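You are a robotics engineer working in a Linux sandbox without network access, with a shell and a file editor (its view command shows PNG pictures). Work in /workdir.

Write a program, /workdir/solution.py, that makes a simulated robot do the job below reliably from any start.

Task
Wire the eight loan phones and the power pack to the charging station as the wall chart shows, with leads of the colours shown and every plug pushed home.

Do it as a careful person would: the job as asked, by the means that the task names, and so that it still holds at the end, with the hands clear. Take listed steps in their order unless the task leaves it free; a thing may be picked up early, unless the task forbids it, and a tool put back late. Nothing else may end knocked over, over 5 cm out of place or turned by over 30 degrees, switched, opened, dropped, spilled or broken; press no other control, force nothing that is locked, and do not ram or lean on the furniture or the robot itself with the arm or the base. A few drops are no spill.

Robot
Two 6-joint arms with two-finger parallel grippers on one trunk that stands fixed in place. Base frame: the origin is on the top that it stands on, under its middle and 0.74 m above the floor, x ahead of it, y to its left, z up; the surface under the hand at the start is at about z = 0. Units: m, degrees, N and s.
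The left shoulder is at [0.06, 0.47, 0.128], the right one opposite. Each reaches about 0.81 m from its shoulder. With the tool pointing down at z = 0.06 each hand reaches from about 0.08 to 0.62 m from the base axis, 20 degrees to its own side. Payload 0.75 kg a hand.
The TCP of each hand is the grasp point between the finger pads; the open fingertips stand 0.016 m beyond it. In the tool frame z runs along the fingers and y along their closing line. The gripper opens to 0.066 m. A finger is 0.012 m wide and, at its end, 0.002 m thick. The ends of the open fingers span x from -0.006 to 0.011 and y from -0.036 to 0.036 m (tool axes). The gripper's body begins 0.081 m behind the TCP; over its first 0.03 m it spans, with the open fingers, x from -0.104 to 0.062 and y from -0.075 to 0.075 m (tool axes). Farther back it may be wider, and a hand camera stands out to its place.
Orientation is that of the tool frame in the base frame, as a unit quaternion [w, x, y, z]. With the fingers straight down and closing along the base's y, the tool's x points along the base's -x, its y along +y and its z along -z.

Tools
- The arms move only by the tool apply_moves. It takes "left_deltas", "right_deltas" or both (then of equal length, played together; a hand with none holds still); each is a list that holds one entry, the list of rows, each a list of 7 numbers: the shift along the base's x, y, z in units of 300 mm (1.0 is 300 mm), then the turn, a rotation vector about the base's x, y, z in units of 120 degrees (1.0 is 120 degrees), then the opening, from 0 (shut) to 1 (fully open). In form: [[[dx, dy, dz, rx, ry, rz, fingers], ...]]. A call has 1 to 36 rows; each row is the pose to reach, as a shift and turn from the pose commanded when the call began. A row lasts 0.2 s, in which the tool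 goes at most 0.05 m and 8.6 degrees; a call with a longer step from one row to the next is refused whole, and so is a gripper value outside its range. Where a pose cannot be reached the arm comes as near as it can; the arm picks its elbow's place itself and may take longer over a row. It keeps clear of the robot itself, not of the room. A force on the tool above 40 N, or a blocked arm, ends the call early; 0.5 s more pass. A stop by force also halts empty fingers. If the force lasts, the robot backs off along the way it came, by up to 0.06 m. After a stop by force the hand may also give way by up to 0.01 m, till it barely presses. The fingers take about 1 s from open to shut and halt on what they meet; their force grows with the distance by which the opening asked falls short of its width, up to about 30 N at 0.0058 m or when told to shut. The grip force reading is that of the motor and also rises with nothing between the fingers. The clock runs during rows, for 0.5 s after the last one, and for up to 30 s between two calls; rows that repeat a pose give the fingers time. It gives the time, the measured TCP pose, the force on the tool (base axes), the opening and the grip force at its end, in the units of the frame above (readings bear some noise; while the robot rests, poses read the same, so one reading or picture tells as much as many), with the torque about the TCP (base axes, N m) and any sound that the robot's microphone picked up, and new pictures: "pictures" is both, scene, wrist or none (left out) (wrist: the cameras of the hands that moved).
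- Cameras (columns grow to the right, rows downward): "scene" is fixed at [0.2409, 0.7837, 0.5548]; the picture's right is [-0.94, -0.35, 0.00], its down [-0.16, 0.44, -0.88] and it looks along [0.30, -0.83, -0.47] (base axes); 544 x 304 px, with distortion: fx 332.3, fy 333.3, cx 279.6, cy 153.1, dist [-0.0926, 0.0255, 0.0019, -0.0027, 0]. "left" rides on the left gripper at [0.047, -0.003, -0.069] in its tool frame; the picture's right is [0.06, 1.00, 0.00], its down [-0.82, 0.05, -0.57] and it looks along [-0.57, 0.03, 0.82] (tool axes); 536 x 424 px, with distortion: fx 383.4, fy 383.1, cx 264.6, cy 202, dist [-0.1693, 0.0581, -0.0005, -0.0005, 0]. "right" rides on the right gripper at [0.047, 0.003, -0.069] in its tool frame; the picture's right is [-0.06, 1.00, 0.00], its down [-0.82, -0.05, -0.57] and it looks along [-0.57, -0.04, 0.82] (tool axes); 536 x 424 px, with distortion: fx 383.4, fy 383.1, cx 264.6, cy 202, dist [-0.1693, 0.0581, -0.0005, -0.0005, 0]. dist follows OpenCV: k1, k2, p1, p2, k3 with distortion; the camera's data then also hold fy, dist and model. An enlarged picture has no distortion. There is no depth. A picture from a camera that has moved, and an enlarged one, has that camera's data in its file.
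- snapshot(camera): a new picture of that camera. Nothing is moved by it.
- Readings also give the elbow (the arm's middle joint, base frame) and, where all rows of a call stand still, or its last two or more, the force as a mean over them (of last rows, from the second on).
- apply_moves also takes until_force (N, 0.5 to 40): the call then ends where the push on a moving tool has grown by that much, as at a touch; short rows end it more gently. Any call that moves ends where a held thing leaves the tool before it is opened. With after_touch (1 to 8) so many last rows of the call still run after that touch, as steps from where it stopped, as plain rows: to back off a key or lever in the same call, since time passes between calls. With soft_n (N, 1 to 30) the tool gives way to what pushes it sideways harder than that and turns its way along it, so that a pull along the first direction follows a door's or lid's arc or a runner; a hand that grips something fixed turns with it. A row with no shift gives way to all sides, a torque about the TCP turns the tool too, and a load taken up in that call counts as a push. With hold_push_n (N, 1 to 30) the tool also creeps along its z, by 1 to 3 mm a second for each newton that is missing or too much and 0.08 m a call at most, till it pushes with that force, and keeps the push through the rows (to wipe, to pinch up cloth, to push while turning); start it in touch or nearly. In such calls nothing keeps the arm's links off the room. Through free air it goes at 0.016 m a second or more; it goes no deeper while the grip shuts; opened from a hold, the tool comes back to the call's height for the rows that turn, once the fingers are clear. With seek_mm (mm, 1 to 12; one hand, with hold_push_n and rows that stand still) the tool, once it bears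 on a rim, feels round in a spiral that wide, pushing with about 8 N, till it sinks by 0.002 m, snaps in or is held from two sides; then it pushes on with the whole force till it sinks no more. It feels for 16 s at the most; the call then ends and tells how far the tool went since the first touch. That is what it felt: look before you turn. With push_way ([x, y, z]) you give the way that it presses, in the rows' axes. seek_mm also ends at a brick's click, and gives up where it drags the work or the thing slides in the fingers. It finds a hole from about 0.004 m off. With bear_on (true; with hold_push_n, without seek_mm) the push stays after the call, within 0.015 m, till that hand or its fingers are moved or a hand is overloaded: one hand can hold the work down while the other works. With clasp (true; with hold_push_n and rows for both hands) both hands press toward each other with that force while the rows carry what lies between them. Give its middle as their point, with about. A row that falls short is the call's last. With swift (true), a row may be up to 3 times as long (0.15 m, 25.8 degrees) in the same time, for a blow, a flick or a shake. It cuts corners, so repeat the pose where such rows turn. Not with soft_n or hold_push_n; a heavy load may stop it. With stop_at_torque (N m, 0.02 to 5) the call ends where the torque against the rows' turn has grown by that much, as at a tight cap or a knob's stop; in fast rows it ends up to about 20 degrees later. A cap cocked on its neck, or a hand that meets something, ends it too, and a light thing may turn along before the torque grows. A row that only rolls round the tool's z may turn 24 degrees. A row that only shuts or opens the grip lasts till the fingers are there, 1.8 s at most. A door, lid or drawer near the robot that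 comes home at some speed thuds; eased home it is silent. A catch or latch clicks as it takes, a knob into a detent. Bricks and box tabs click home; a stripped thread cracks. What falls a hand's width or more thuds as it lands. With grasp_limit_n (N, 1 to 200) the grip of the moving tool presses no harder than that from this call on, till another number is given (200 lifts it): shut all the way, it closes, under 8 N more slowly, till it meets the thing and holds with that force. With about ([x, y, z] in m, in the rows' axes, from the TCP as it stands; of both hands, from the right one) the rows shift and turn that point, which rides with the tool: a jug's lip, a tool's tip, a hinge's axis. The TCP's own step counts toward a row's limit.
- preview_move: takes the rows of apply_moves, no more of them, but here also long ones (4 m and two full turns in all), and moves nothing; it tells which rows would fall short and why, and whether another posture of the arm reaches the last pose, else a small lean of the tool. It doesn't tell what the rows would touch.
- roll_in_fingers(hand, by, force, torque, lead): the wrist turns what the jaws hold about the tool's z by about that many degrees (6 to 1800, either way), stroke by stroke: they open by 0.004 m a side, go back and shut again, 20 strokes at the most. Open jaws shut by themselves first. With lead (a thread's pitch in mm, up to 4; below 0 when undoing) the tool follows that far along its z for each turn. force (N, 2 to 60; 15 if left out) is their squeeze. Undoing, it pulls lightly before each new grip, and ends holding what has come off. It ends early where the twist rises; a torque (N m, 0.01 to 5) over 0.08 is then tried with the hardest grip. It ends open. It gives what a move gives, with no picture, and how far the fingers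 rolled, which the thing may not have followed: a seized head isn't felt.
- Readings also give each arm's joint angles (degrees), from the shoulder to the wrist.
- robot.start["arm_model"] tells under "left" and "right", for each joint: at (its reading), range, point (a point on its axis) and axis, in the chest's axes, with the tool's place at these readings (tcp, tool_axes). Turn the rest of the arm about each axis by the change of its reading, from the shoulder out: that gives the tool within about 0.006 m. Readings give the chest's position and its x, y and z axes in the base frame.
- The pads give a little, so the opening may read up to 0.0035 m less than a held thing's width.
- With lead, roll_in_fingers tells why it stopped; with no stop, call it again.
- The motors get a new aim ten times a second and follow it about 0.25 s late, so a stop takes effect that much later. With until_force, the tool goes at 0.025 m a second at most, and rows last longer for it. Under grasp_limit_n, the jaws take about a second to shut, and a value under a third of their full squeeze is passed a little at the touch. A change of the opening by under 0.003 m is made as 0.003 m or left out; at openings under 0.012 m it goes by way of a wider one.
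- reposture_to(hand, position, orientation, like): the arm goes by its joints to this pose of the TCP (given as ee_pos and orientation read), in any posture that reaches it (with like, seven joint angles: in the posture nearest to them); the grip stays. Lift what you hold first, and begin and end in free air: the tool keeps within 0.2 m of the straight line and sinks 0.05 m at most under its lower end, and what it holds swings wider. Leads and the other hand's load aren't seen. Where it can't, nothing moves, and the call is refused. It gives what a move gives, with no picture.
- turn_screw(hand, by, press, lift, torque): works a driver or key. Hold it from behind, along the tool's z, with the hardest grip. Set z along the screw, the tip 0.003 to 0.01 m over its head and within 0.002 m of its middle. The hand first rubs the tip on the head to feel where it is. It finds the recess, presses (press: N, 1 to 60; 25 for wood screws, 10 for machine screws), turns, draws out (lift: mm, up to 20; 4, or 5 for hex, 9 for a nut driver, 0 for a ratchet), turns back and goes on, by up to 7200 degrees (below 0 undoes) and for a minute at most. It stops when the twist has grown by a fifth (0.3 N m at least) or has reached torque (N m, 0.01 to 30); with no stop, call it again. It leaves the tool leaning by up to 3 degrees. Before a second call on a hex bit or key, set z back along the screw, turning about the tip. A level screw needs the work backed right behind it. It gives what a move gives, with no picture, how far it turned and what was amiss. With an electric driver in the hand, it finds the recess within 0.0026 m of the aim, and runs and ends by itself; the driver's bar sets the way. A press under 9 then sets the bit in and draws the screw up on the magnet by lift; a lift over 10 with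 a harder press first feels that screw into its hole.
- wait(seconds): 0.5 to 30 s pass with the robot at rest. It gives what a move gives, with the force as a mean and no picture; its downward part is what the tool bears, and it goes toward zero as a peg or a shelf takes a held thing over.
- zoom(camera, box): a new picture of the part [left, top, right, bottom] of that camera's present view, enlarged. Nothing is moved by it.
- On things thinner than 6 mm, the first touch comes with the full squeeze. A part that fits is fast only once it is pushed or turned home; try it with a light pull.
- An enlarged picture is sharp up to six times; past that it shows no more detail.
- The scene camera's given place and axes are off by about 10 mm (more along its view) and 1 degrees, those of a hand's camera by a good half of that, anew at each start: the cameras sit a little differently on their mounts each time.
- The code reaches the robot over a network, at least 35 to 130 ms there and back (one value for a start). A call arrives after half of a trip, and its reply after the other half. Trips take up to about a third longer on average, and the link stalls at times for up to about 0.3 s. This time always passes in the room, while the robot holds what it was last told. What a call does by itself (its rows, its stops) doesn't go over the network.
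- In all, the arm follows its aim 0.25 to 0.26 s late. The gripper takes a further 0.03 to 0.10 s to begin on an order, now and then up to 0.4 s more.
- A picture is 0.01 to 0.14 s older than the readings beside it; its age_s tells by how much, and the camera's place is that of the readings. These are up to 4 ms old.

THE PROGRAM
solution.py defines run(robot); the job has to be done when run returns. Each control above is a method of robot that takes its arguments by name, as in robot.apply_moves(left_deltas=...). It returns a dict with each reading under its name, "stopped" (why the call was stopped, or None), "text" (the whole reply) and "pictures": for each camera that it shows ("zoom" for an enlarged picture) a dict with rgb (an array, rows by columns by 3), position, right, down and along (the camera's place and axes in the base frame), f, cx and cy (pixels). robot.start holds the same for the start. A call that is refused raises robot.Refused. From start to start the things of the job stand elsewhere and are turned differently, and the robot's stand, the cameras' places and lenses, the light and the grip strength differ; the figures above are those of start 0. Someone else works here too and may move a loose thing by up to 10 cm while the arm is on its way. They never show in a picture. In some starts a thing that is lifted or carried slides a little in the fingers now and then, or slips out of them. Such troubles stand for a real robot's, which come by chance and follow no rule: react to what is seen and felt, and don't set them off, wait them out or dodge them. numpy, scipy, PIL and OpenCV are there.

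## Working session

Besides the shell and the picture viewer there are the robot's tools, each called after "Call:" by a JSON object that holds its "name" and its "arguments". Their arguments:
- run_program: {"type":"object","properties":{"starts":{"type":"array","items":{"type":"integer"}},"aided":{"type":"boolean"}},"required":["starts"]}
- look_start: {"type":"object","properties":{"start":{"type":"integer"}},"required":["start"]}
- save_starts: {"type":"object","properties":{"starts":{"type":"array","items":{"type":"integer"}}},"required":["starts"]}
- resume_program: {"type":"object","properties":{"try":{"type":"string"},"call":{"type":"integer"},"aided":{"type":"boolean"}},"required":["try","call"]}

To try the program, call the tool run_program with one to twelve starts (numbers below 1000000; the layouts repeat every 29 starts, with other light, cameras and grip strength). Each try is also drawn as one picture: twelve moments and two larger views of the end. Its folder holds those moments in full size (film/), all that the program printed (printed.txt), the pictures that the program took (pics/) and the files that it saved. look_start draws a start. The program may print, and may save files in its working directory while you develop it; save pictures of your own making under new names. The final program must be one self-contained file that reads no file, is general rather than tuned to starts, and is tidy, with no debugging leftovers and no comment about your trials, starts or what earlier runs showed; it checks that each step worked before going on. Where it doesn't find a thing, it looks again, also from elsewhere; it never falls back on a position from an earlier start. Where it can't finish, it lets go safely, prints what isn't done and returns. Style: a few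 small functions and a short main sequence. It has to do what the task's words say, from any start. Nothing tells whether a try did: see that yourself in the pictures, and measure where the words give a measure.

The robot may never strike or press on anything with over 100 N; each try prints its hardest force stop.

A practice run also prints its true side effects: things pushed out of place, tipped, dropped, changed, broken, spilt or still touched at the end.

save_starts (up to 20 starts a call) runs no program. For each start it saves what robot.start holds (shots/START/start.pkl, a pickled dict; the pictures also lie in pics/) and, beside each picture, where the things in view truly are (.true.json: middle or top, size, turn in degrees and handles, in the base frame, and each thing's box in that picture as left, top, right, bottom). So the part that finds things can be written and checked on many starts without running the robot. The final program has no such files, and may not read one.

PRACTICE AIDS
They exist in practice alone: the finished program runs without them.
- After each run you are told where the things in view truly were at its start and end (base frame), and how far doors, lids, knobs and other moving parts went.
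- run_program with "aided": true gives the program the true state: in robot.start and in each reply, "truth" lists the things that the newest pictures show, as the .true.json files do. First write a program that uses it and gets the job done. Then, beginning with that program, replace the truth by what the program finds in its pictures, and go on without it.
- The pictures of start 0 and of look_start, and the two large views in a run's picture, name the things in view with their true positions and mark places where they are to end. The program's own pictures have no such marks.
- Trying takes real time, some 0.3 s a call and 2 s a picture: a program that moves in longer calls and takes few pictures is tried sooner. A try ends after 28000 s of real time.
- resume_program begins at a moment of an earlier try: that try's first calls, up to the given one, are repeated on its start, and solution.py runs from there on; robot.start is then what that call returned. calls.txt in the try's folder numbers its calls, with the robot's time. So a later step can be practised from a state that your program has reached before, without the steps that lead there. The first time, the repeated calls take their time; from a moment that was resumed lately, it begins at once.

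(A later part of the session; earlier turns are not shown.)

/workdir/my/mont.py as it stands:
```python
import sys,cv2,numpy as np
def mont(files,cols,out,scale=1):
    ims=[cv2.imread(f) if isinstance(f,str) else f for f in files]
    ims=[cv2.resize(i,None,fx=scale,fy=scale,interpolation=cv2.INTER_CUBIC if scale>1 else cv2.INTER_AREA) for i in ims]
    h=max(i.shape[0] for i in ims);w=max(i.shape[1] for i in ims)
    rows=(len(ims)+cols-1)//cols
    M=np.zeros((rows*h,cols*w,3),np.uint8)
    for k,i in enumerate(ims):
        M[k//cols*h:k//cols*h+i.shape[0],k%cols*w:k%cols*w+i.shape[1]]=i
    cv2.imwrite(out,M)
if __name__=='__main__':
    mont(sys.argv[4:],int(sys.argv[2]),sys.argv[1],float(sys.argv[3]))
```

```bash
cd /workdir; ls -R runs/004_start0; cat runs/004_start0/calls.txt | cut -c1-200; grep -v "^chest\|elbow" runs/004_start0/printed.txt | cut -c1-200| head -70; python3 my/mont.py my/m.png 3 1 $(ls runs/004_start0/pics/*.png | sed -n 4,12p);python3 my/mont.py my/m2.png 3 1 $(ls runs/004_start0/pics/*.png | sed -n 13,21p)
```

```text
runs/004_start0:
calls.txt
film
film.png
log.pkl
pics
printed.txt
solution.py

runs/004_start0/film:
00_0s.png
01_0s.png
02_6s.png
03_6s.png
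04_6s.png
05_6s.png
06_10s.png
07_10s.png
08_10s.png
09_10s.png
10_10s.png
11_10s.png

runs/004_start0/pics:
000_left.json
000_left.png
000_right.json
000_right.png
000_scene.json
000_scene.png
001_left.json
001_left.png
001_right.json
001_right.png
002_zoom.json
002_zoom.png
003_zoom.json
003_zoom.png
004_left.json
004_left.png
004_right.json
004_right.png
005_zoom.json
005_zoom.png
006_zoom.json
006_zoom.png
007_left.json
007_left.png
007_right.json
007_right.png
009_zoom.json
009_zoom.png
010_zoom.json
010_zoom.png
011_left.json
011_left.png
011_right.json
011_right.png
012_zoom.json
012_zoom.png
013_left.json
013_left.png
013_right.json
013_right.png
013_scene.json
013_scene.png
1 2.0 s apply_moves
2 2.1 s zoom
3 2.2 s zoom
4 4.5 s apply_moves
5 4.6 s zoom
6 4.7 s zoom
7 6.1 s apply_moves
8 6.3 s zoom
9 6.4 s zoom
10 8.0 s apply_moves
11 8.1 s zoom
12 9.7 s apply_moves
[{'name': 'white lead', 'centre': [0.19, 0.214, 0.002], 'corners': [[0.267, 0.203, 0.004], [0.26, 0.243, 0.004], [0.13, 0.22, 0.002], [0.135, 0.192, 0.002]], 'top_z': 0.004}, {'name': 'wide plug', 'ce
move 7 3.42
time_s: 2.0
left_ee_pos: [0.3005, 0.1174, 0.243]
left_orientation: [0.418, 0.008, 0.908, 0.009]
left_ft_force: [3.6, -14.5, 2.7]
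left_moment: [0.21, 0.1, 0.3]
left_width: 0.066
left_finger_force: 0.0
left_joint angles: [75.9, 2.0, 0.0, 98.1, -50.4, 73.4, 87.3]
right_ee_pos: [0.3004, -0.138, 0.2434]
right_orientation: [0.416, -0.006, 0.909, -0.009]
right_ft_force: [3.3, 13.8, 3.5]
right_moment: [-0.24, 0.11, -0.27]
right_width: 0.066
right_finger_force: 0.1
right_joint angles: [75.0, -1.6, 0.0, 102.3, -50.4, 72.3, 87.4]
left joints allow a turn about the tool's z of: [260.0, -80.0]
right joints allow a turn about the tool's z of: [80.0, -260.0]
zoom 0.74 1.89 times; it has an f, cx and cy of its own (421, 536, 3)
zoom 0.76 1.89 times; it has an f, cx and cy of its own (421, 536, 3)
move 8 3.39
time_s: 4.5
left_ee_pos: [0.377, 0.1233, 0.063]
left_orientation: [0.005, 0.001, 1.0, -0.004]
left_ft_force: [-10.9, 11.0, -1.9]
left_moment: [-0.23, -0.24, -0.02]
left_width: 0.066
left_finger_force: 0.0
left_joint angles: [47.6, 26.5, 0.0, 84.5, -0.1, 68.4, 47.5]
right_ee_pos: [0.3744, -0.3307, 0.064]
right_orientation: [0.003, -0.001, 1.0, 0.005]
right_ft_force: [-11.3, -5.2, -1.9]
right_moment: [0.11, -0.33, -0.01]
right_width: 0.066
right_finger_force: 0.0
right_joint angles: [23.7, 5.3, 0.0, 116.4, 0.5, 57.8, 23.2]
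left joints allow a turn about the tool's z of: [220.0, -120.0]
right joints allow a turn about the tool's z of: [150.0, -190.0]
zoom 0.72 2.91 times; it has an f, cx and cy of its own (421, 536, 3)
zoom 0.79 1.58 times; it has an f, cx and cy of its own (421, 536, 3)
move 4 2.81
time_s: 6.1
left_ee_pos: [0.3684, 0.1245, 0.0296]
left_orientation: [0.249, 0.002, 0.969, 0.009]
left_ft_force: [8.2, -14.2, -5.3]
left_moment: [0.24, 0.09, 0.18]
left_width: 0.066
left_finger_force: 0.0
left_joint angles: [58.7, 22.0, 0.0, 104.6, -36.7, 44.6, 83.1]
right_ee_pos: [0.3684, -0.3329, 0.038]
right_orientation: [0.249, 0.002, 0.969, -0.002]
right_ft_force: [9.7, 6.2, -4.4]
right_moment: [-0.25, 0.13, -0.15]
right_width: 0.066
right_finger_force: 0.0
right_joint angles: [33.1, -2.5, 0.0, 138.9, -40.3, 24.3, 67.6]
left joints allow a turn about the tool's z of: [260.0, -90.0]
right joints allow a turn about the tool's z of: [100.0, -240.0]
zoom 0.99 2.87 times; it has an f, cx and cy of its own (421, 536, 3)
zoom 0.86 1.57 times; it has an f, cx and cy of its own (421, 536, 3)
move 4 3.31
time_s: 8.0
left_ee_pos: [0.3356, 0.1337, 0.0431]
left_orientation: [0.004, 0.004, 1.0, -0.004]
left_ft_force: [-9.0, 11.3, -0.8]
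left_moment: [-0.26, -0.29, -0.04]
left_width: 0.066
left_finger_force: 0.0
left_joint angles: [50.7, 22.1, 0.0, 95.9, -0.1, 61.5, 50.3]
```

View /workdir/my/m.png

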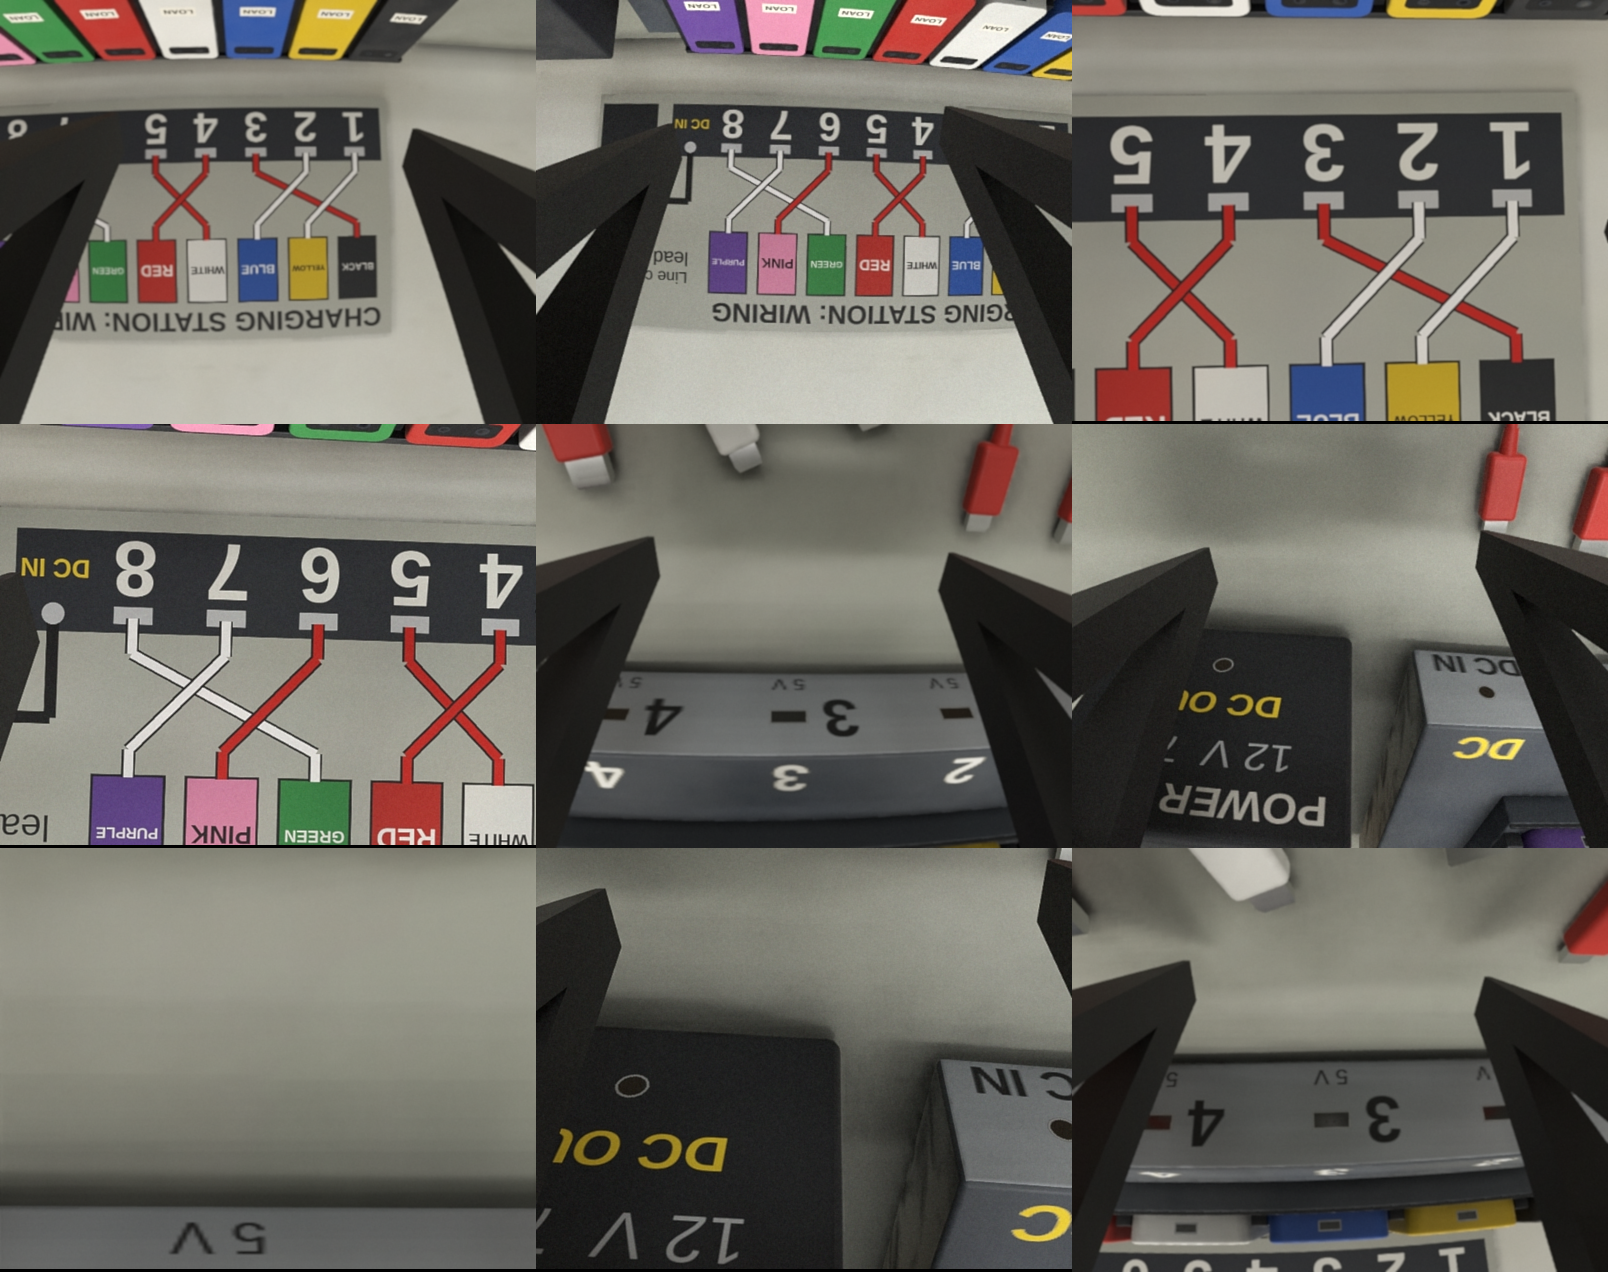

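View /workdir/my/m2.png

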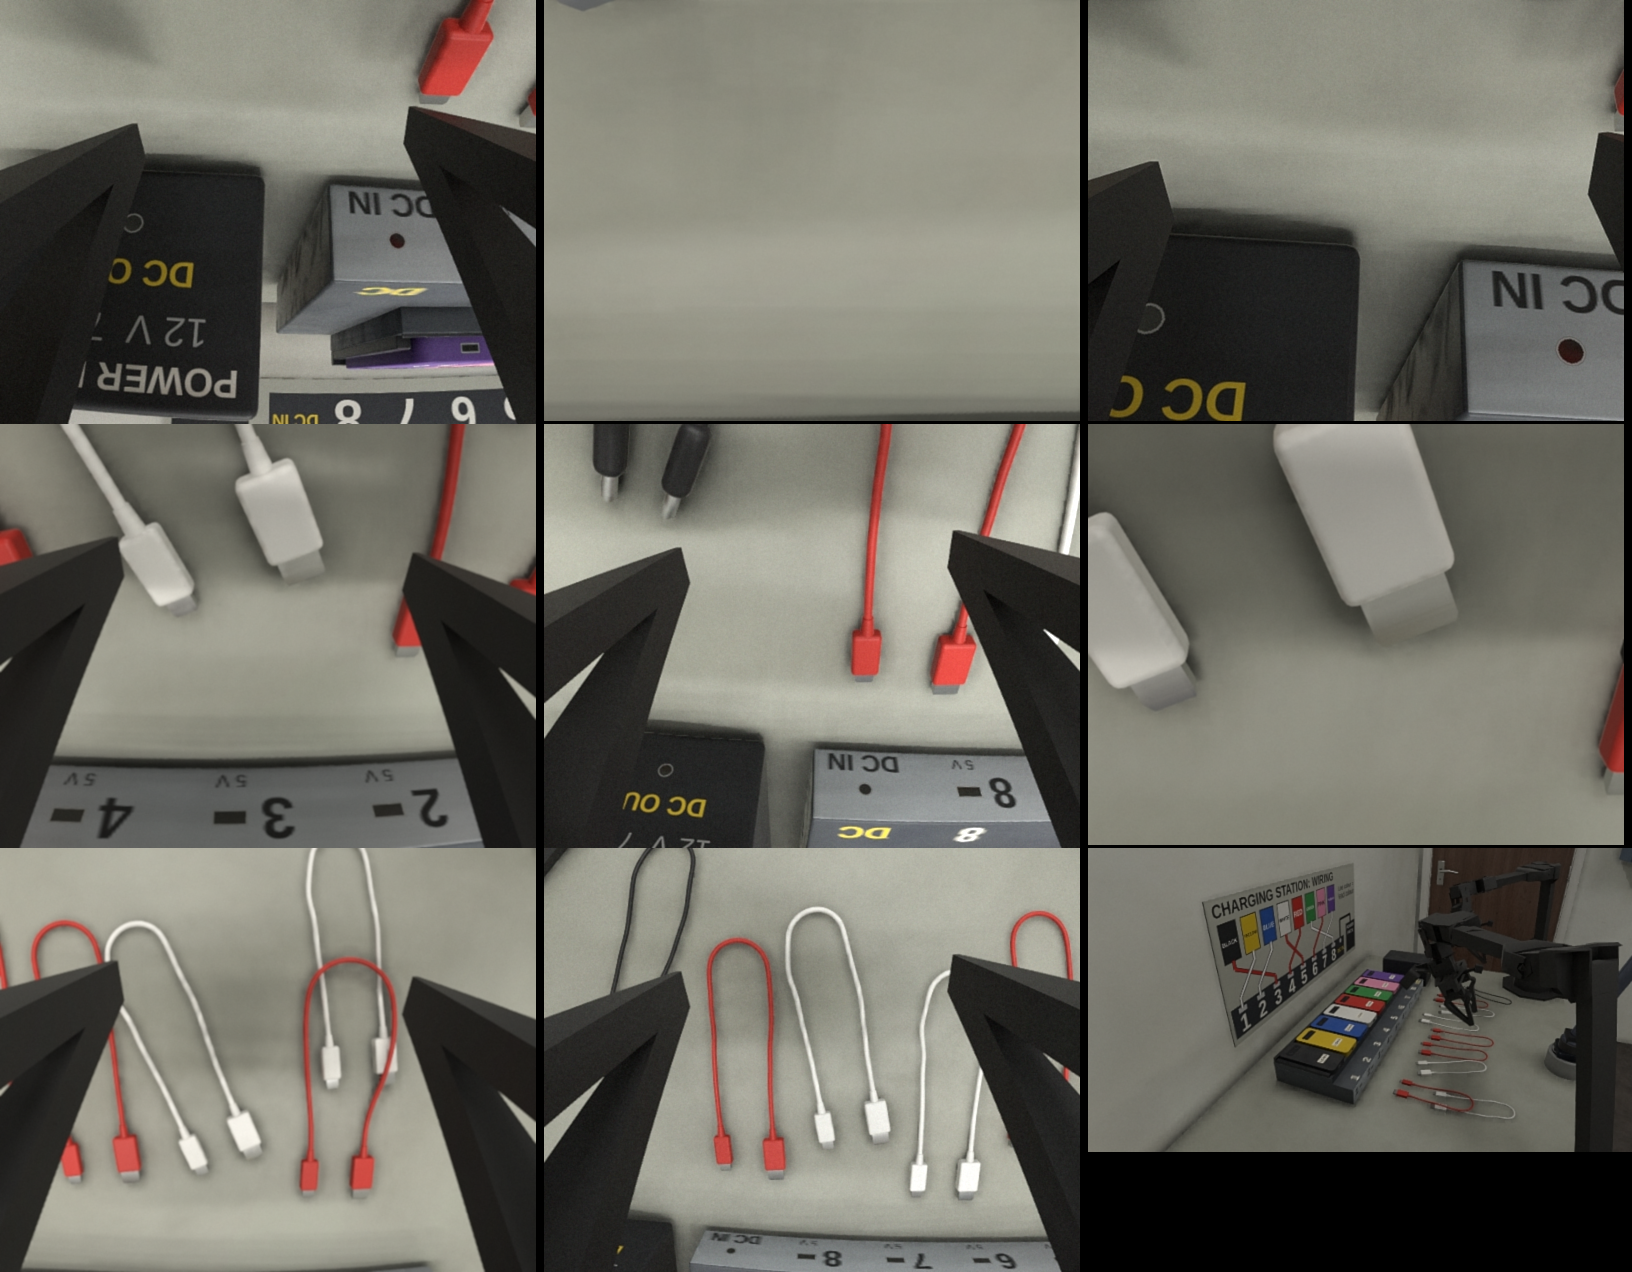

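View /workdir/runs/004_start0/film.png

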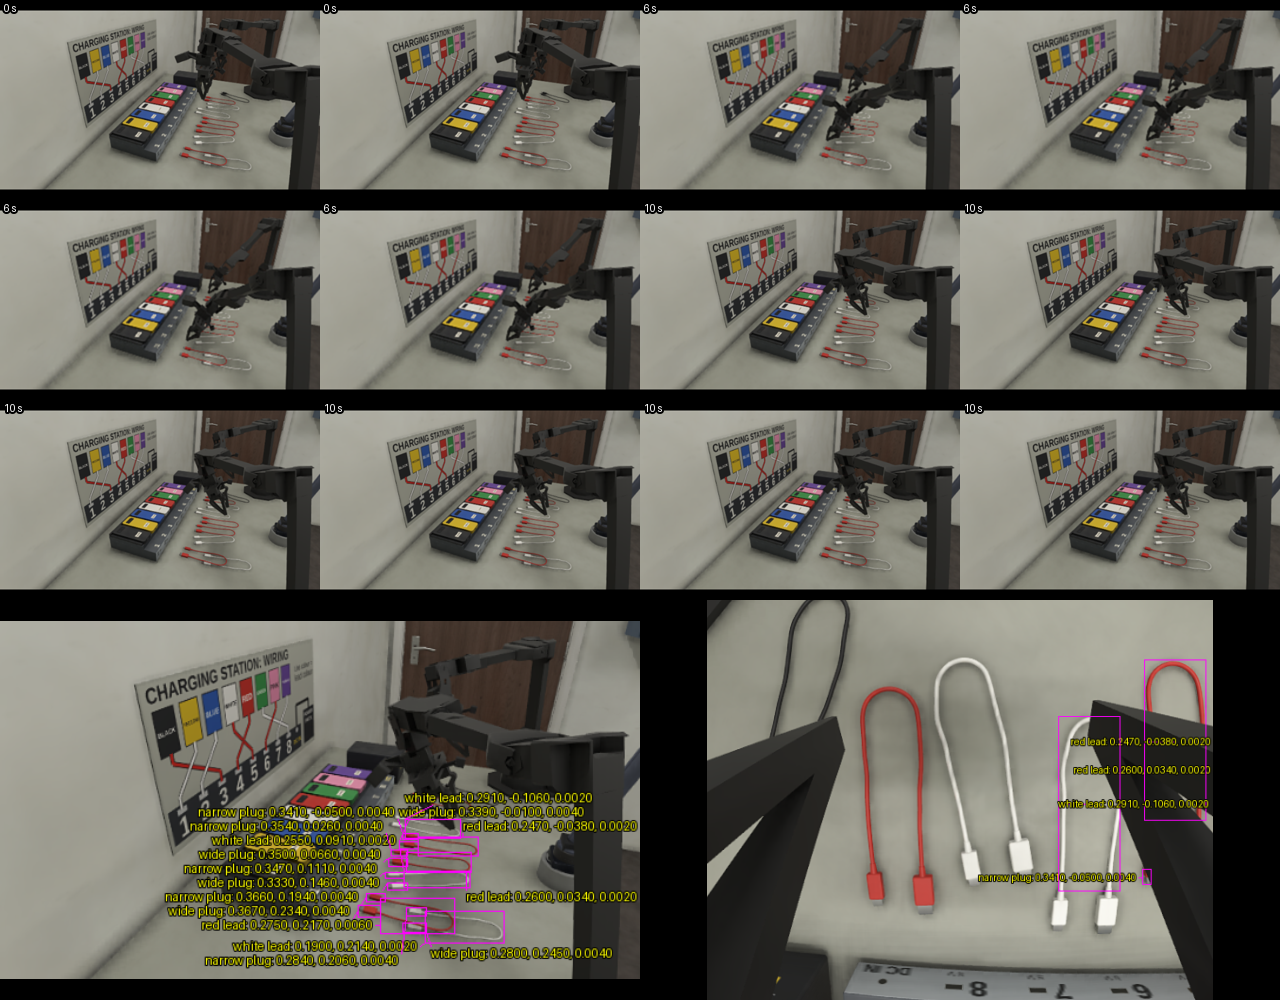

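```bash
cd /workdir; python3 my/mont.py my/m.png 3 1 shots/{12,13,14,15,16,17,18,19,20,21,22,23,24,25,26,27,28}/pics/000_scene.png; python3 - <<'E'
import json
for s in range(29):
    d=json.load(open(f'shots/{s}/pics/000_scene.true.json'))['things']
    print(s,' '.join((f"|{t['name'][0].upper()}" if 'lead' in t['name'] else f"{t['name'][0]}({t['centre'][0]*100:.0f},{t['centre'][1]*100:.0f},{t['centre'][2]*1000:.0f};{t.get('yaw',0)+90:.0f})") for t in d), {t['name'] for t in d}-{'white lead','red lead','wide plug','narrow plug'} or '')
E
```

```text
0 |W w(28,24,4;7) n(28,21,4;7) |R w(37,23,4;-1) n(37,19,4;-1) |W w(33,15,4;23) n(35,11,4;23) |R w(35,7,4;7) n(35,3,4;7) |R w(34,-1,4;4) n(34,-5,4;4) |W 
1 |W w(26,28,4;-6) n(26,24,4;-6) |R w(33,28,4;6) n(34,24,4;6) |W w(30,15,4;2) n(30,11,4;2) |R w(32,7,4;-7) n(32,3,4;-7) |R w(34,-1,4;0) n(34,-5,4;0) |W 
2 |W w(37,38,4;3) n(37,34,4;3) |R w(34,27,4;-9) n(33,23,4;-9) |W w(38,20,4;4) n(38,16,4;4) |R w(38,12,4;0) n(38,8,4;0) |R w(36,4,4;0) n(36,0,4;0) |W 
3 |W w(48,43,4;-12) n(47,39,4;-12) |R w(42,32,4;4) n(42,28,4;4) |W w(35,21,4;-18) n(34,17,4;-18) |R w(41,12,4;-9) n(40,8,4;-9) |R w(32,6,4;-3) n(32,2,4;-3) |W 
4 |W w(38,26,4;11) n(39,22,4;11) |R w(37,19,4;0) n(37,15,4;0) |W w(35,10,4;13) n(36,6,4;13) |R w(34,2,4;7) n(35,-2,4;7) |R w(40,-4,4;-3) n(40,-8,4;-3) |W 
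5 |W w(33,25,4;-39) n(30,22,4;-39) |R w(34,18,4;-7) n(33,14,4;-7) |W w(38,10,4;0) n(38,6,4;0) |R w(37,2,4;12) n(37,-2,4;9) |R w(37,-6,4;3) n(38,-10,4;0) |W 
6 |W w(33,36,4;-26) n(32,33,4;-26) |R w(26,26,4;3) n(26,22,4;-4) |W w(27,19,5;-21) n(26,14,4;-23) |R w(33,19,4;8) n(34,15,4;8) |R w(29,4,4;2) n(29,0,4;2) |W 
7 |W w(20,36,4;16) n(20,31,4;13) |R w(22,28,4;4) n(23,24,4;2) |W w(25,20,4;-3) n(25,16,4;-3) |R w(26,16,11;-25) n(25,14,4;-12) |R w(30,8,4;-22) n(28,4,4;-23) |W 
8 |W w(25,29,4;36) n(27,26,4;36) |R w(34,23,4;14) n(35,19,4;10) |W w(36,14,4;-12) n(34,11,4;-10) |R w(34,7,4;3) n(34,3,4;3) |R w(33,-0,4;1) n(33,-4,4;-2) |W 
9 |W w(30,32,4;12) n(31,29,4;16) |R w(36,27,4;-3) n(36,23,4;-3) |W w(34,18,4;13) n(34,14,4;13) |R w(28,8,4;-2) n(28,4,4;-2) |R w(34,1,4;26) n(37,-2,4;29) |W 
10 |W w(32,30,4;6) n(32,26,4;6) |R w(29,22,4;-4) n(29,18,4;-4) |W w(33,15,4;5) n(33,11,4;5) |R w(33,7,4;0) n(33,3,4;0) |R w(31,-1,4;0) n(31,-5,4;0) |W 
11 |W w(32,35,4;-29) n(30,31,4;-29) |R w(31,27,4;8) n(31,24,4;4) |W w(31,20,5;-11) n(31,15,4;-11) |R w(31,12,4;-4) n(31,8,4;-4) |R w(32,4,4;4) n(32,0,4;4) |W 
12 |W w(32,34,4;6) n(32,30,4;6) |R w(31,22,4;21) n(32,19,4;22) |W w(34,14,4;-3) n(33,11,4;-1) |R w(30,7,4;3) n(30,3,4;3) |R w(33,-1,4;0) n(33,-5,4;0) |W 
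13 |W w(39,38,4;-8) n(38,34,4;-8) |R w(39,28,4;11) n(40,24,4;11) |W w(33,20,4;26) n(34,17,4;26) |R w(39,12,4;3) n(39,8,4;3) |R w(41,4,4;12) n(42,0,4;12) |W 
14 |W w(36,38,4;-10) n(35,34,4;-10) |R w(34,28,4;12) n(34,25,4;17) |W w(33,20,4;-12) n(33,16,4;-10) |R w(37,12,4;4) n(37,8,4;4) |R w(36,5,4;10) n(37,1,4;10) |W 
15 |W w(31,31,4;18) n(32,27,4;17) |R w(27,21,5;-22) n(25,18,4;-20) |W w(31,15,4;-9) n(30,11,4;-9) |R w(33,7,4;0) n(33,3,4;0) |R w(30,-1,4;4) n(30,-5,4;4) |W 
16 |W w(32,26,4;6) n(32,22,4;6) |R w(33,18,4;3) n(33,14,4;3) |W w(39,11,4;-21) n(37,8,4;-21) |R w(35,1,4;27) n(36,-1,4;30) |R w(37,-6,5;1) n(37,-10,4;3) |W 
17 |W n(27,26,4;-12) |R w(20,21,4;4) n(20,17,4;4) |W w(30,16,4;1) n(30,12,4;0) |R w(26,7,4;2) n(26,3,4;2) |R w(29,-0,4;6) n(29,-4,4;6) |W w(28,-8,4;0) 
18 |W w(38,37,4;-24) n(37,34,4;-24) |R w(40,29,4;-34) n(38,25,4;-34) |W w(37,21,4;2) n(37,17,4;2) |R w(41,13,4;-13) n(40,9,4;-13) |R w(36,4,4;-14) n(35,0,4;-14) |W 
19 |W w(20,34,4;17) n(21,30,4;17) |R w(31,35,4;10) n(32,31,4;10) |W w(30,22,4;2) n(30,18,4;2) |R w(24,13,4;13) n(24,9,4;13) |R w(26,5,4;-5) n(26,1,4;-2) |W 
20 |W w(35,35,4;10) n(35,31,4;10) |R w(27,22,4;-3) n(27,18,4;-3) |W w(36,21,4;-4) n(36,17,4;-4) |R w(34,12,4;17) n(36,10,4;18) |R w(36,4,5;-11) n(35,1,4;-7) |W 
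21 |W w(34,28,4;9) n(34,24,4;9) |R w(37,17,4;2) n(37,13,4;2) |W w(38,10,4;0) n(38,6,4;0) |R w(33,2,4;0) n(33,-2,4;0) |R w(35,-5,4;3) n(35,-9,4;3) |W 
22 |W w(20,34,4;10) |R w(20,22,4;8) |W w(16,9,4;-4) |R w(23,7,4;0) |R |W w(23,-8,4;0) |W w(20,-16,4;1) |R w(21,-24,4;-5) |B {'black lead'}
23 |W w(33,35,4;-12) n(32,31,4;-12) |R w(34,22,4;-7) n(33,18,4;-7) |W w(36,14,4;5) n(36,10,4;5) |R w(33,7,4;0) n(33,3,4;0) |R w(29,-0,4;2) n(29,-4,4;2) |W 
24 |W w(27,33,4;-4) n(26,29,4;-4) |R w(33,27,4;0) n(33,23,4;0) |W w(28,20,4;6) n(29,16,4;6) |R w(29,12,4;12) n(30,8,4;12) |R w(33,4,4;0) n(33,0,4;0) |W 
25 |W w(36,29,4;-7) n(35,25,4;-7) |R w(40,19,4;-11) n(39,15,4;-11) |W w(39,11,4;9) n(40,8,4;9) |R w(38,2,4;-2) n(38,-2,4;-2) |R w(36,-5,4;-4) n(35,-7,4;7) |W 
26 |W w(26,31,4;15) n(27,27,4;15) |R w(20,22,4;3) n(20,18,4;3) |W w(24,15,4;15) |R w(22,6,5;-7) n(22,3,4;-4) |R w(23,0,4;-1) n(23,-4,4;-1) |W w(20,-9,5;0) 
27 |W w(35,36,4;-11) n(34,32,4;-11) |R w(27,21,4;2) |W w(33,15,4;-16) n(32,11,4;-16) |R w(32,7,4;-11) n(31,3,4;-11) |R w(30,-1,4;6) n(30,-5,4;6) |W w(32,-8,4;5) 
28 |W w(38,29,4;-37) n(35,26,4;-37) |R w(38,22,4;0) n(38,18,4;0) |W w(38,14,4;-5) n(37,10,4;-5) |R w(36,7,4;-6) n(35,3,4;-6) |R w(36,-1,4;2) n(36,-5,4;2) |W 
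```

View /workdir/my/m.png

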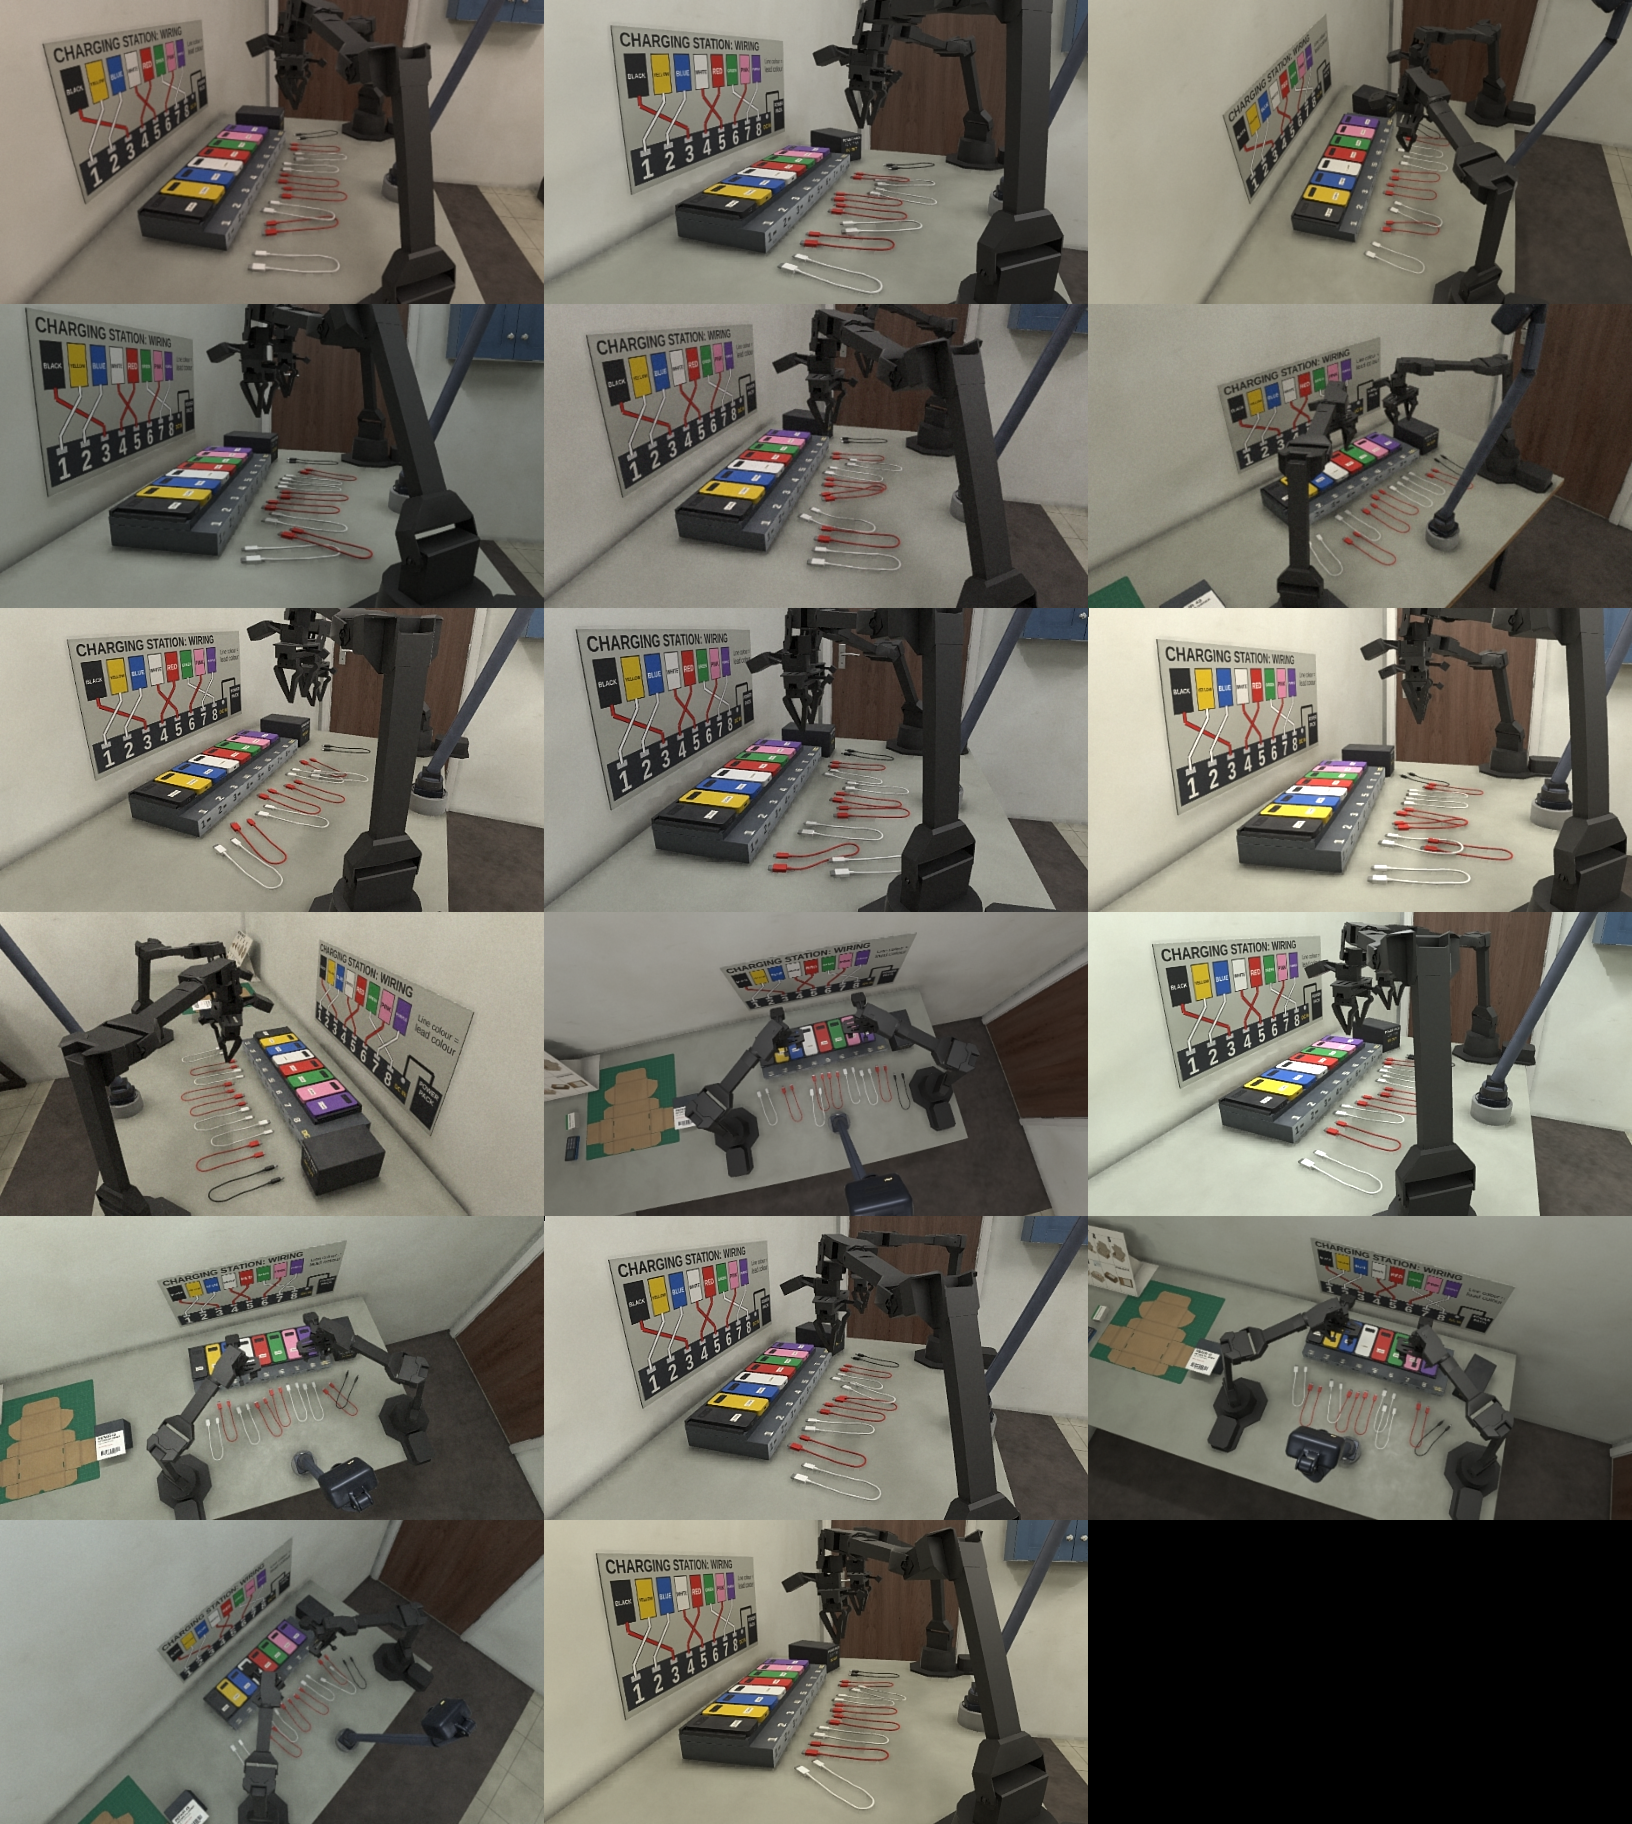

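```bash
cd /workdir; cat > solution.py <<'E'
import time, pickle, os
import numpy as np
from scipy.spatial.transform import Rotation as Rot

def run(robot):
    log=[]
    st=robot.start
    print(os.getcwd(), os.path.exists('/workdir/my/mont.py'), time.time())
    cmd={}
    for h in('left','right'):
        q=st[h+'_orientation']
        cmd[h]=(np.array(st[h+'_ee_pos']),Rot.from_quat(q[1:]+q[:1]))
    log.append(dict(st,cmd={h:(c[0],c[1].as_matrix()) for h,c in cmd.items()}))
    def move(goals,g=1.0,extra=1,**kw):
        n=1
        for h,(p,R) in goals.items():
            n=max(n,int(np.ceil(np.linalg.norm(p-cmd[h][0])/0.04)),int(np.ceil(np.degrees((R*cmd[h][1].inv()).magnitude())/8)))
        a={}
        for h,(p,R) in goals.items():
            d=np.array(p)-cmd[h][0]; r=(R*cmd[h][1].inv()).as_rotvec(degrees=True)
            a[h+'_deltas']=[[list(d*min(k,n)/n/0.3)+list(r*min(k,n)/n/120)+[g] for k in range(1,n+1+extra)]]
            cmd[h]=(np.array(p),R)
        t=time.time()
        r=robot.apply_moves(**a,**kw)
        if r['stopped']: print(r['stopped'])
        log.append(dict(r,cmd={h:(c[0],c[1].as_matrix()) for h,c in cmd.items()},real=time.time()-t))
        return r
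    D=Rot.from_quat([0,1,0,0])
    pitch=lambda a,y=0,r=0:Rot.from_euler('z',y,degrees=True)*Rot.from_euler('y',-a,degrees=True)*Rot.from_euler('x',r,degrees=True)*D
    rng=np.random.default_rng(0)
    for k in range(30):
        s=0.5-0.5*np.cos(k/29*2*np.pi)
        g={}
        for h,y in(('left',0.28-0.33*s),('right',-0.06-0.33*s)):
            z=[0.06,0.10,0.17][k%3]
            x=rng.uniform(0.28,0.40)+(0.03 if z>0.09 else 0)
            g[h]=([x,y,z],pitch(rng.uniform(-5,20),rng.uniform(-18,18),rng.uniform(-5,5)))
        move(g,pictures='wrist')
    P={'left':np.array([0.40,0.125,0.06]),'right':np.array([0.40,-0.225,0.06])}
    move({h:(P[h],D) for h in P},pictures='wrist')
    for ax in range(3):
        for k,v in enumerate([2,4,6,8,10,12,14,12,10,8,6,4,2,0,-2,-4,-6,-8,-10,-12,-14,-12,-10,-8,-6,-4,-2,0]):
            kw=dict(pictures='wrist') if k in(6,13,20,27) else {}
            move({h:(P[h]+np.eye(3)[ax]*v/1000,D) for h in P},extra=0,**kw)
    move({h:(P[h],D) for h in P},g=0.016/0.066,extra=4,pictures='wrist')
    move({h:(P[h],D) for h in P},g=0.011/0.066,extra=4,pictures='wrist')
    pickle.dump(log,open('log.pkl','wb'))
    print(time.time())
E
```

```text
(no output)
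```

Call:
{"name": "run_program", "arguments": {"starts": [0,29,58], "aided": true}}

```text
start 0: the program ran to its end; ended at 123 s after 117 calls; force stops 1, the hardest at 44 N; side effects: cs white lead b is still touched; cs white lead is still touched; cs red lead is still touched; picture: runs/005_start0/film.png
truly, at the start (base frame, m): white lead middle [0.19, 0.214, 0.002]; wide plug middle [0.28, 0.245, 0.004], turned -83.0 degrees; narrow plug middle [0.284, 0.206, 0.004], turned -83.0 degrees; red lead middle [0.275, 0.217, 0.006]; wide plug middle [0.367, 0.234, 0.004], turned -91.0 degrees; narrow plug middle [0.366, 0.194, 0.004], turned -91.0 degrees; white lead middle [0.256, 0.091, 0.002]; wide plug middle [0.333, 0.146, 0.004], turned -67.0 degrees; narrow plug middle [0.349, 0.11, 0.004], turned -67.0 degrees; red lead middle [0.26, 0.034, 0.002]; wide plug middle [0.35, 0.066, 0.004], turned -83.0 degrees; narrow plug middle [0.354, 0.026, 0.004], turned -83.0 degrees; red lead middle [0.247, -0.038, 0.002]; wide plug middle [0.339, -0.01, 0.004], turned -86.0 degrees; narrow plug middle [0.341, -0.05, 0.004], turned -86.0 degrees; white lead middle [0.291, -0.106, 0.002]
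truly, at the end (base frame, m): white lead middle [0.19, 0.214, 0.002]; wide plug middle [0.28, 0.245, 0.004], turned -83.0 degrees; narrow plug middle [0.284, 0.206, 0.004], turned -83.0 degrees; red lead middle [0.279, 0.219, 0.006]; wide plug middle [0.374, 0.234, 0.004], turned -93.0 degrees; narrow plug middle [0.366, 0.194, 0.004], turned -91.0 degrees; white lead middle [0.254, 0.096, 0.002]; wide plug middle [0.333, 0.146, 0.004], turned -67.0 degrees; narrow plug middle [0.34, 0.128, 0.004], turned -58.0 degrees; red lead middle [0.293, 0.068, 0.005]; wide plug middle [0.385, 0.128, 0.005], turned -68.0 degrees; red lead middle [0.257, 0.022, 0.005]; white lead middle [0.291, -0.106, 0.002]; white lead middle [0.257, -0.208, 0.002]; wide plug middle [0.348, -0.199, 0.004], turned -66.0 degrees; narrow plug middle [0.346, -0.22, 0.004], turned -105.0 degrees
/workdir/runs/005_start0 True 1798075698.8663375
stopped in row 5 (left hand): the force on the tool passed its limit at 44 N (the readings are from after the stop); the commanded pose is now the measured one
1798076022.4134402

start 29: the program ran to its end; ended at 119 s after 117 calls; force stops 1, the hardest at 47 N; side effects: cs white lead b is still touched; cs red lead is still touched; picture: runs/005_start29/film.png
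truly, at the start (base frame, m): white lead middle [0.19, 0.213, 0.002]; wide plug middle [0.28, 0.245, 0.004], turned -83.0 degrees; narrow plug middle [0.284, 0.206, 0.004], turned -83.0 degrees; red lead middle [0.275, 0.217, 0.006]; wide plug middle [0.367, 0.234, 0.004], turned -91.0 degrees; narrow plug middle [0.366, 0.194, 0.004], turned -91.0 degrees; white lead middle [0.256, 0.091, 0.002]; wide plug middle [0.333, 0.146, 0.004], turned -67.0 degrees; narrow plug middle [0.349, 0.109, 0.004], turned -67.0 degrees; red lead middle [0.26, 0.034, 0.002]; wide plug middle [0.35, 0.066, 0.004], turned -83.0 degrees; narrow plug middle [0.354, 0.026, 0.004], turned -83.0 degrees; red lead middle [0.247, -0.038, 0.002]; wide plug middle [0.339, -0.011, 0.004], turned -86.0 degrees; narrow plug middle [0.341, -0.05, 0.004], turned -86.0 degrees; white lead middle [0.291, -0.106, 0.002]
truly, at the end (base frame, m): white lead middle [0.19, 0.213, 0.002]; red lead middle [0.278, 0.218, 0.006]; wide plug middle [0.373, 0.234, 0.004], turned -93.0 degrees; narrow plug middle [0.366, 0.194, 0.004], turned -91.0 degrees; white lead middle [0.255, 0.094, 0.002]; wide plug middle [0.333, 0.146, 0.004], turned -67.0 degrees; narrow plug middle [0.339, 0.129, 0.004], turned -55.0 degrees; red lead middle [0.282, 0.047, 0.004]; wide plug middle [0.377, 0.085, 0.005], turned -75.0 degrees; red lead middle [0.256, 0.003, 0.004]; wide plug middle [0.352, 0.014, 0.005], turned -98.0 degrees; white lead middle [0.291, -0.106, 0.002]; wide plug middle [0.384, -0.086, 0.004], turned -90.0 degrees; white lead middle [0.25, -0.201, 0.002]; wide plug middle [0.336, -0.159, 0.004], turned -78.0 degrees; narrow plug middle [0.345, -0.211, 0.004], turned -79.0 degrees
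/workdir/runs/005_start29 True 1798075700.7005002
stopped in row 5 (left hand): the force on the tool passed its limit at 47 N (the readings are from after the stop); the commanded pose is now the measured one
1798075924.0661042

start 58: the program ran to its end; ended at 120 s after 117 calls; force stops 1, the hardest at 47 N; side effects: none; picture: runs/005_start58/film.png
truly, at the start (base frame, m): white lead middle [0.19, 0.213, 0.002]; wide plug middle [0.28, 0.245, 0.004], turned -83.0 degrees; narrow plug middle [0.284, 0.206, 0.004], turned -83.0 degrees; red lead middle [0.275, 0.217, 0.006]; wide plug middle [0.367, 0.234, 0.004], turned -91.0 degrees; narrow plug middle [0.366, 0.194, 0.004], turned -91.0 degrees; white lead middle [0.256, 0.091, 0.002]; wide plug middle [0.333, 0.146, 0.004], turned -67.0 degrees; narrow plug middle [0.349, 0.109, 0.004], turned -67.0 degrees; red lead middle [0.26, 0.034, 0.002]; wide plug middle [0.35, 0.066, 0.004], turned -83.0 degrees; narrow plug middle [0.354, 0.026, 0.004], turned -83.0 degrees; red lead middle [0.247, -0.038, 0.002]; wide plug middle [0.339, -0.011, 0.004], turned -86.0 degrees; narrow plug middle [0.341, -0.05, 0.004], turned -86.0 degrees; white lead middle [0.291, -0.106, 0.002]
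truly, at the end (base frame, m): white lead middle [0.19, 0.213, 0.002]; wide plug middle [0.28, 0.245, 0.004], turned -83.0 degrees; narrow plug middle [0.284, 0.206, 0.004], turned -83.0 degrees; red lead middle [0.275, 0.217, 0.006]; wide plug middle [0.367, 0.234, 0.004], turned -91.0 degrees; narrow plug middle [0.366, 0.194, 0.004], turned -91.0 degrees; white lead middle [0.256, 0.091, 0.002]; wide plug middle [0.333, 0.146, 0.004], turned -67.0 degrees; narrow plug middle [0.349, 0.109, 0.004], turned -67.0 degrees; red lead middle [0.26, 0.034, 0.002]; wide plug middle [0.35, 0.066, 0.004], turned -83.0 degrees; narrow plug middle [0.354, 0.026, 0.004], turned -83.0 degrees; red lead middle [0.247, -0.038, 0.002]; wide plug middle [0.339, -0.011, 0.004], turned -86.0 degrees; narrow plug middle [0.34, -0.051, 0.004], turned -85.0 degrees; white lead middle [0.291, -0.106, 0.002]
/workdir/runs/005_start58 True 1798075700.7447004
stopped in row 2 (right hand): the force on the tool passed its limit at 47 N (the readings are from after the stop); the commanded pose is now the measured one
1798075886.0679526
```

```bash
ls /workdir/runs
```

```text
002_start1
004_start0
005_start0
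005_start29
005_start58
```

```bash
cd /workdir; python3 - <<'E'
import pickle,numpy as np,sys,cv2
sys.path.insert(0,'my')
from mont import mont
np.set_printoptions(precision=3,suppress=True,linewidth=200)
for s in(0,29,58):
    L=pickle.load(open(f'runs/005_start{s}/log.pkl','rb'))
    for i,r in enumerate(L):
        if r['stopped']:
            h='left' if 'left' in r['stopped'] else 'right'
            for j in(i-1,i):
                q=L[j];print(s,j,h,q['cmd'][h][0],q[h+'_ee_pos'],q[h+'_ft_force'],q[h+'_joint angles'],'other',q['cmd']['right' if h=='left' else 'left'][0],q[('right' if h=='left' else 'left')+'_ee_pos'])
    print(np.round([r.get('real',0) for r in L][::8],1))
L=pickle.load(open(f'runs/005_start58/log.pkl','rb'))
ims=[L[i]['pictures'][h]['rgb'][::-1,::-1,::-1] for i,h in[(31,'left'),(-2,'left'),(-1,'left'),(2,'left'),(3,'right'),(-1,'right')]]
mont(ims,3,'my/m.png')
E
```

```text
0 24 left [0.396 0.159 0.17 ] [0.3387, 0.1701, 0.0918] [0.2, -0.5, -7.9] [53.5, 13.2, 0.0, 100.5, -14.6, 65.4, 44.0] other [ 0.377 -0.181  0.17 ] [0.2953, -0.179, 0.1078]
0 25 left [0.343 0.192 0.06 ] [0.2993, 0.1964, 0.0208] [-0.8, 2.0, 6.2] [55.2, 11.7, 0.0, 118.5, -15.9, 47.1, 72.5] other [ 0.281 -0.148  0.06 ] [0.202, -0.1426, 0.0167]
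[0.  3.3 4.  4.1 2.5 1.3 2.7 2.1 2.1 2.2 4.  2.  1.8 1.9 1.8]
29 24 left [0.396 0.159 0.17 ] [0.3378, 0.1715, 0.0923] [-0.7, -0.5, -9.0] [53.6, 12.8, 0.0, 100.9, -14.7, 65.3, 44.1] other [ 0.377 -0.181  0.17 ] [0.2952, -0.18, 0.1106]
29 25 left [0.343 0.192 0.06 ] [0.2976, 0.1958, 0.021] [-3.2, 5.5, 4.5] [55.5, 11.6, 0.0, 118.7, -16.1, 47.1, 72.3] other [ 0.281 -0.148  0.06 ] [0.2039, -0.1479, 0.0171]
[0.  3.1 4.5 4.2 2.2 0.9 0.8 0.9 0.8 1.  2.2 1.  0.8 0.7 0.9]
58 16 right [ 0.311 -0.389  0.06 ] [0.2387, -0.3833, 0.0188] [12.8, -7.1, 28.9] [34.9, -21.4, 0.0, 158.0, -17.1, 31.7, 42.2] other [ 0.321 -0.049  0.06 ] [0.2878, -0.0422, 0.0203]
58 17 right [ 0.407 -0.381  0.1  ] [0.2401, -0.3833, 0.0197] [1.5, 1.6, 3.9] [35.0, -21.0, 0.0, 157.4, -17.5, 32.4, 42.1] other [ 0.325 -0.041  0.1  ] [0.2857, -0.0405, 0.0272]
[0.  3.3 3.5 3.  1.  0.8 0.8 0.8 0.8 1.  2.1 1.1 0.9 0.9 0.8]
```

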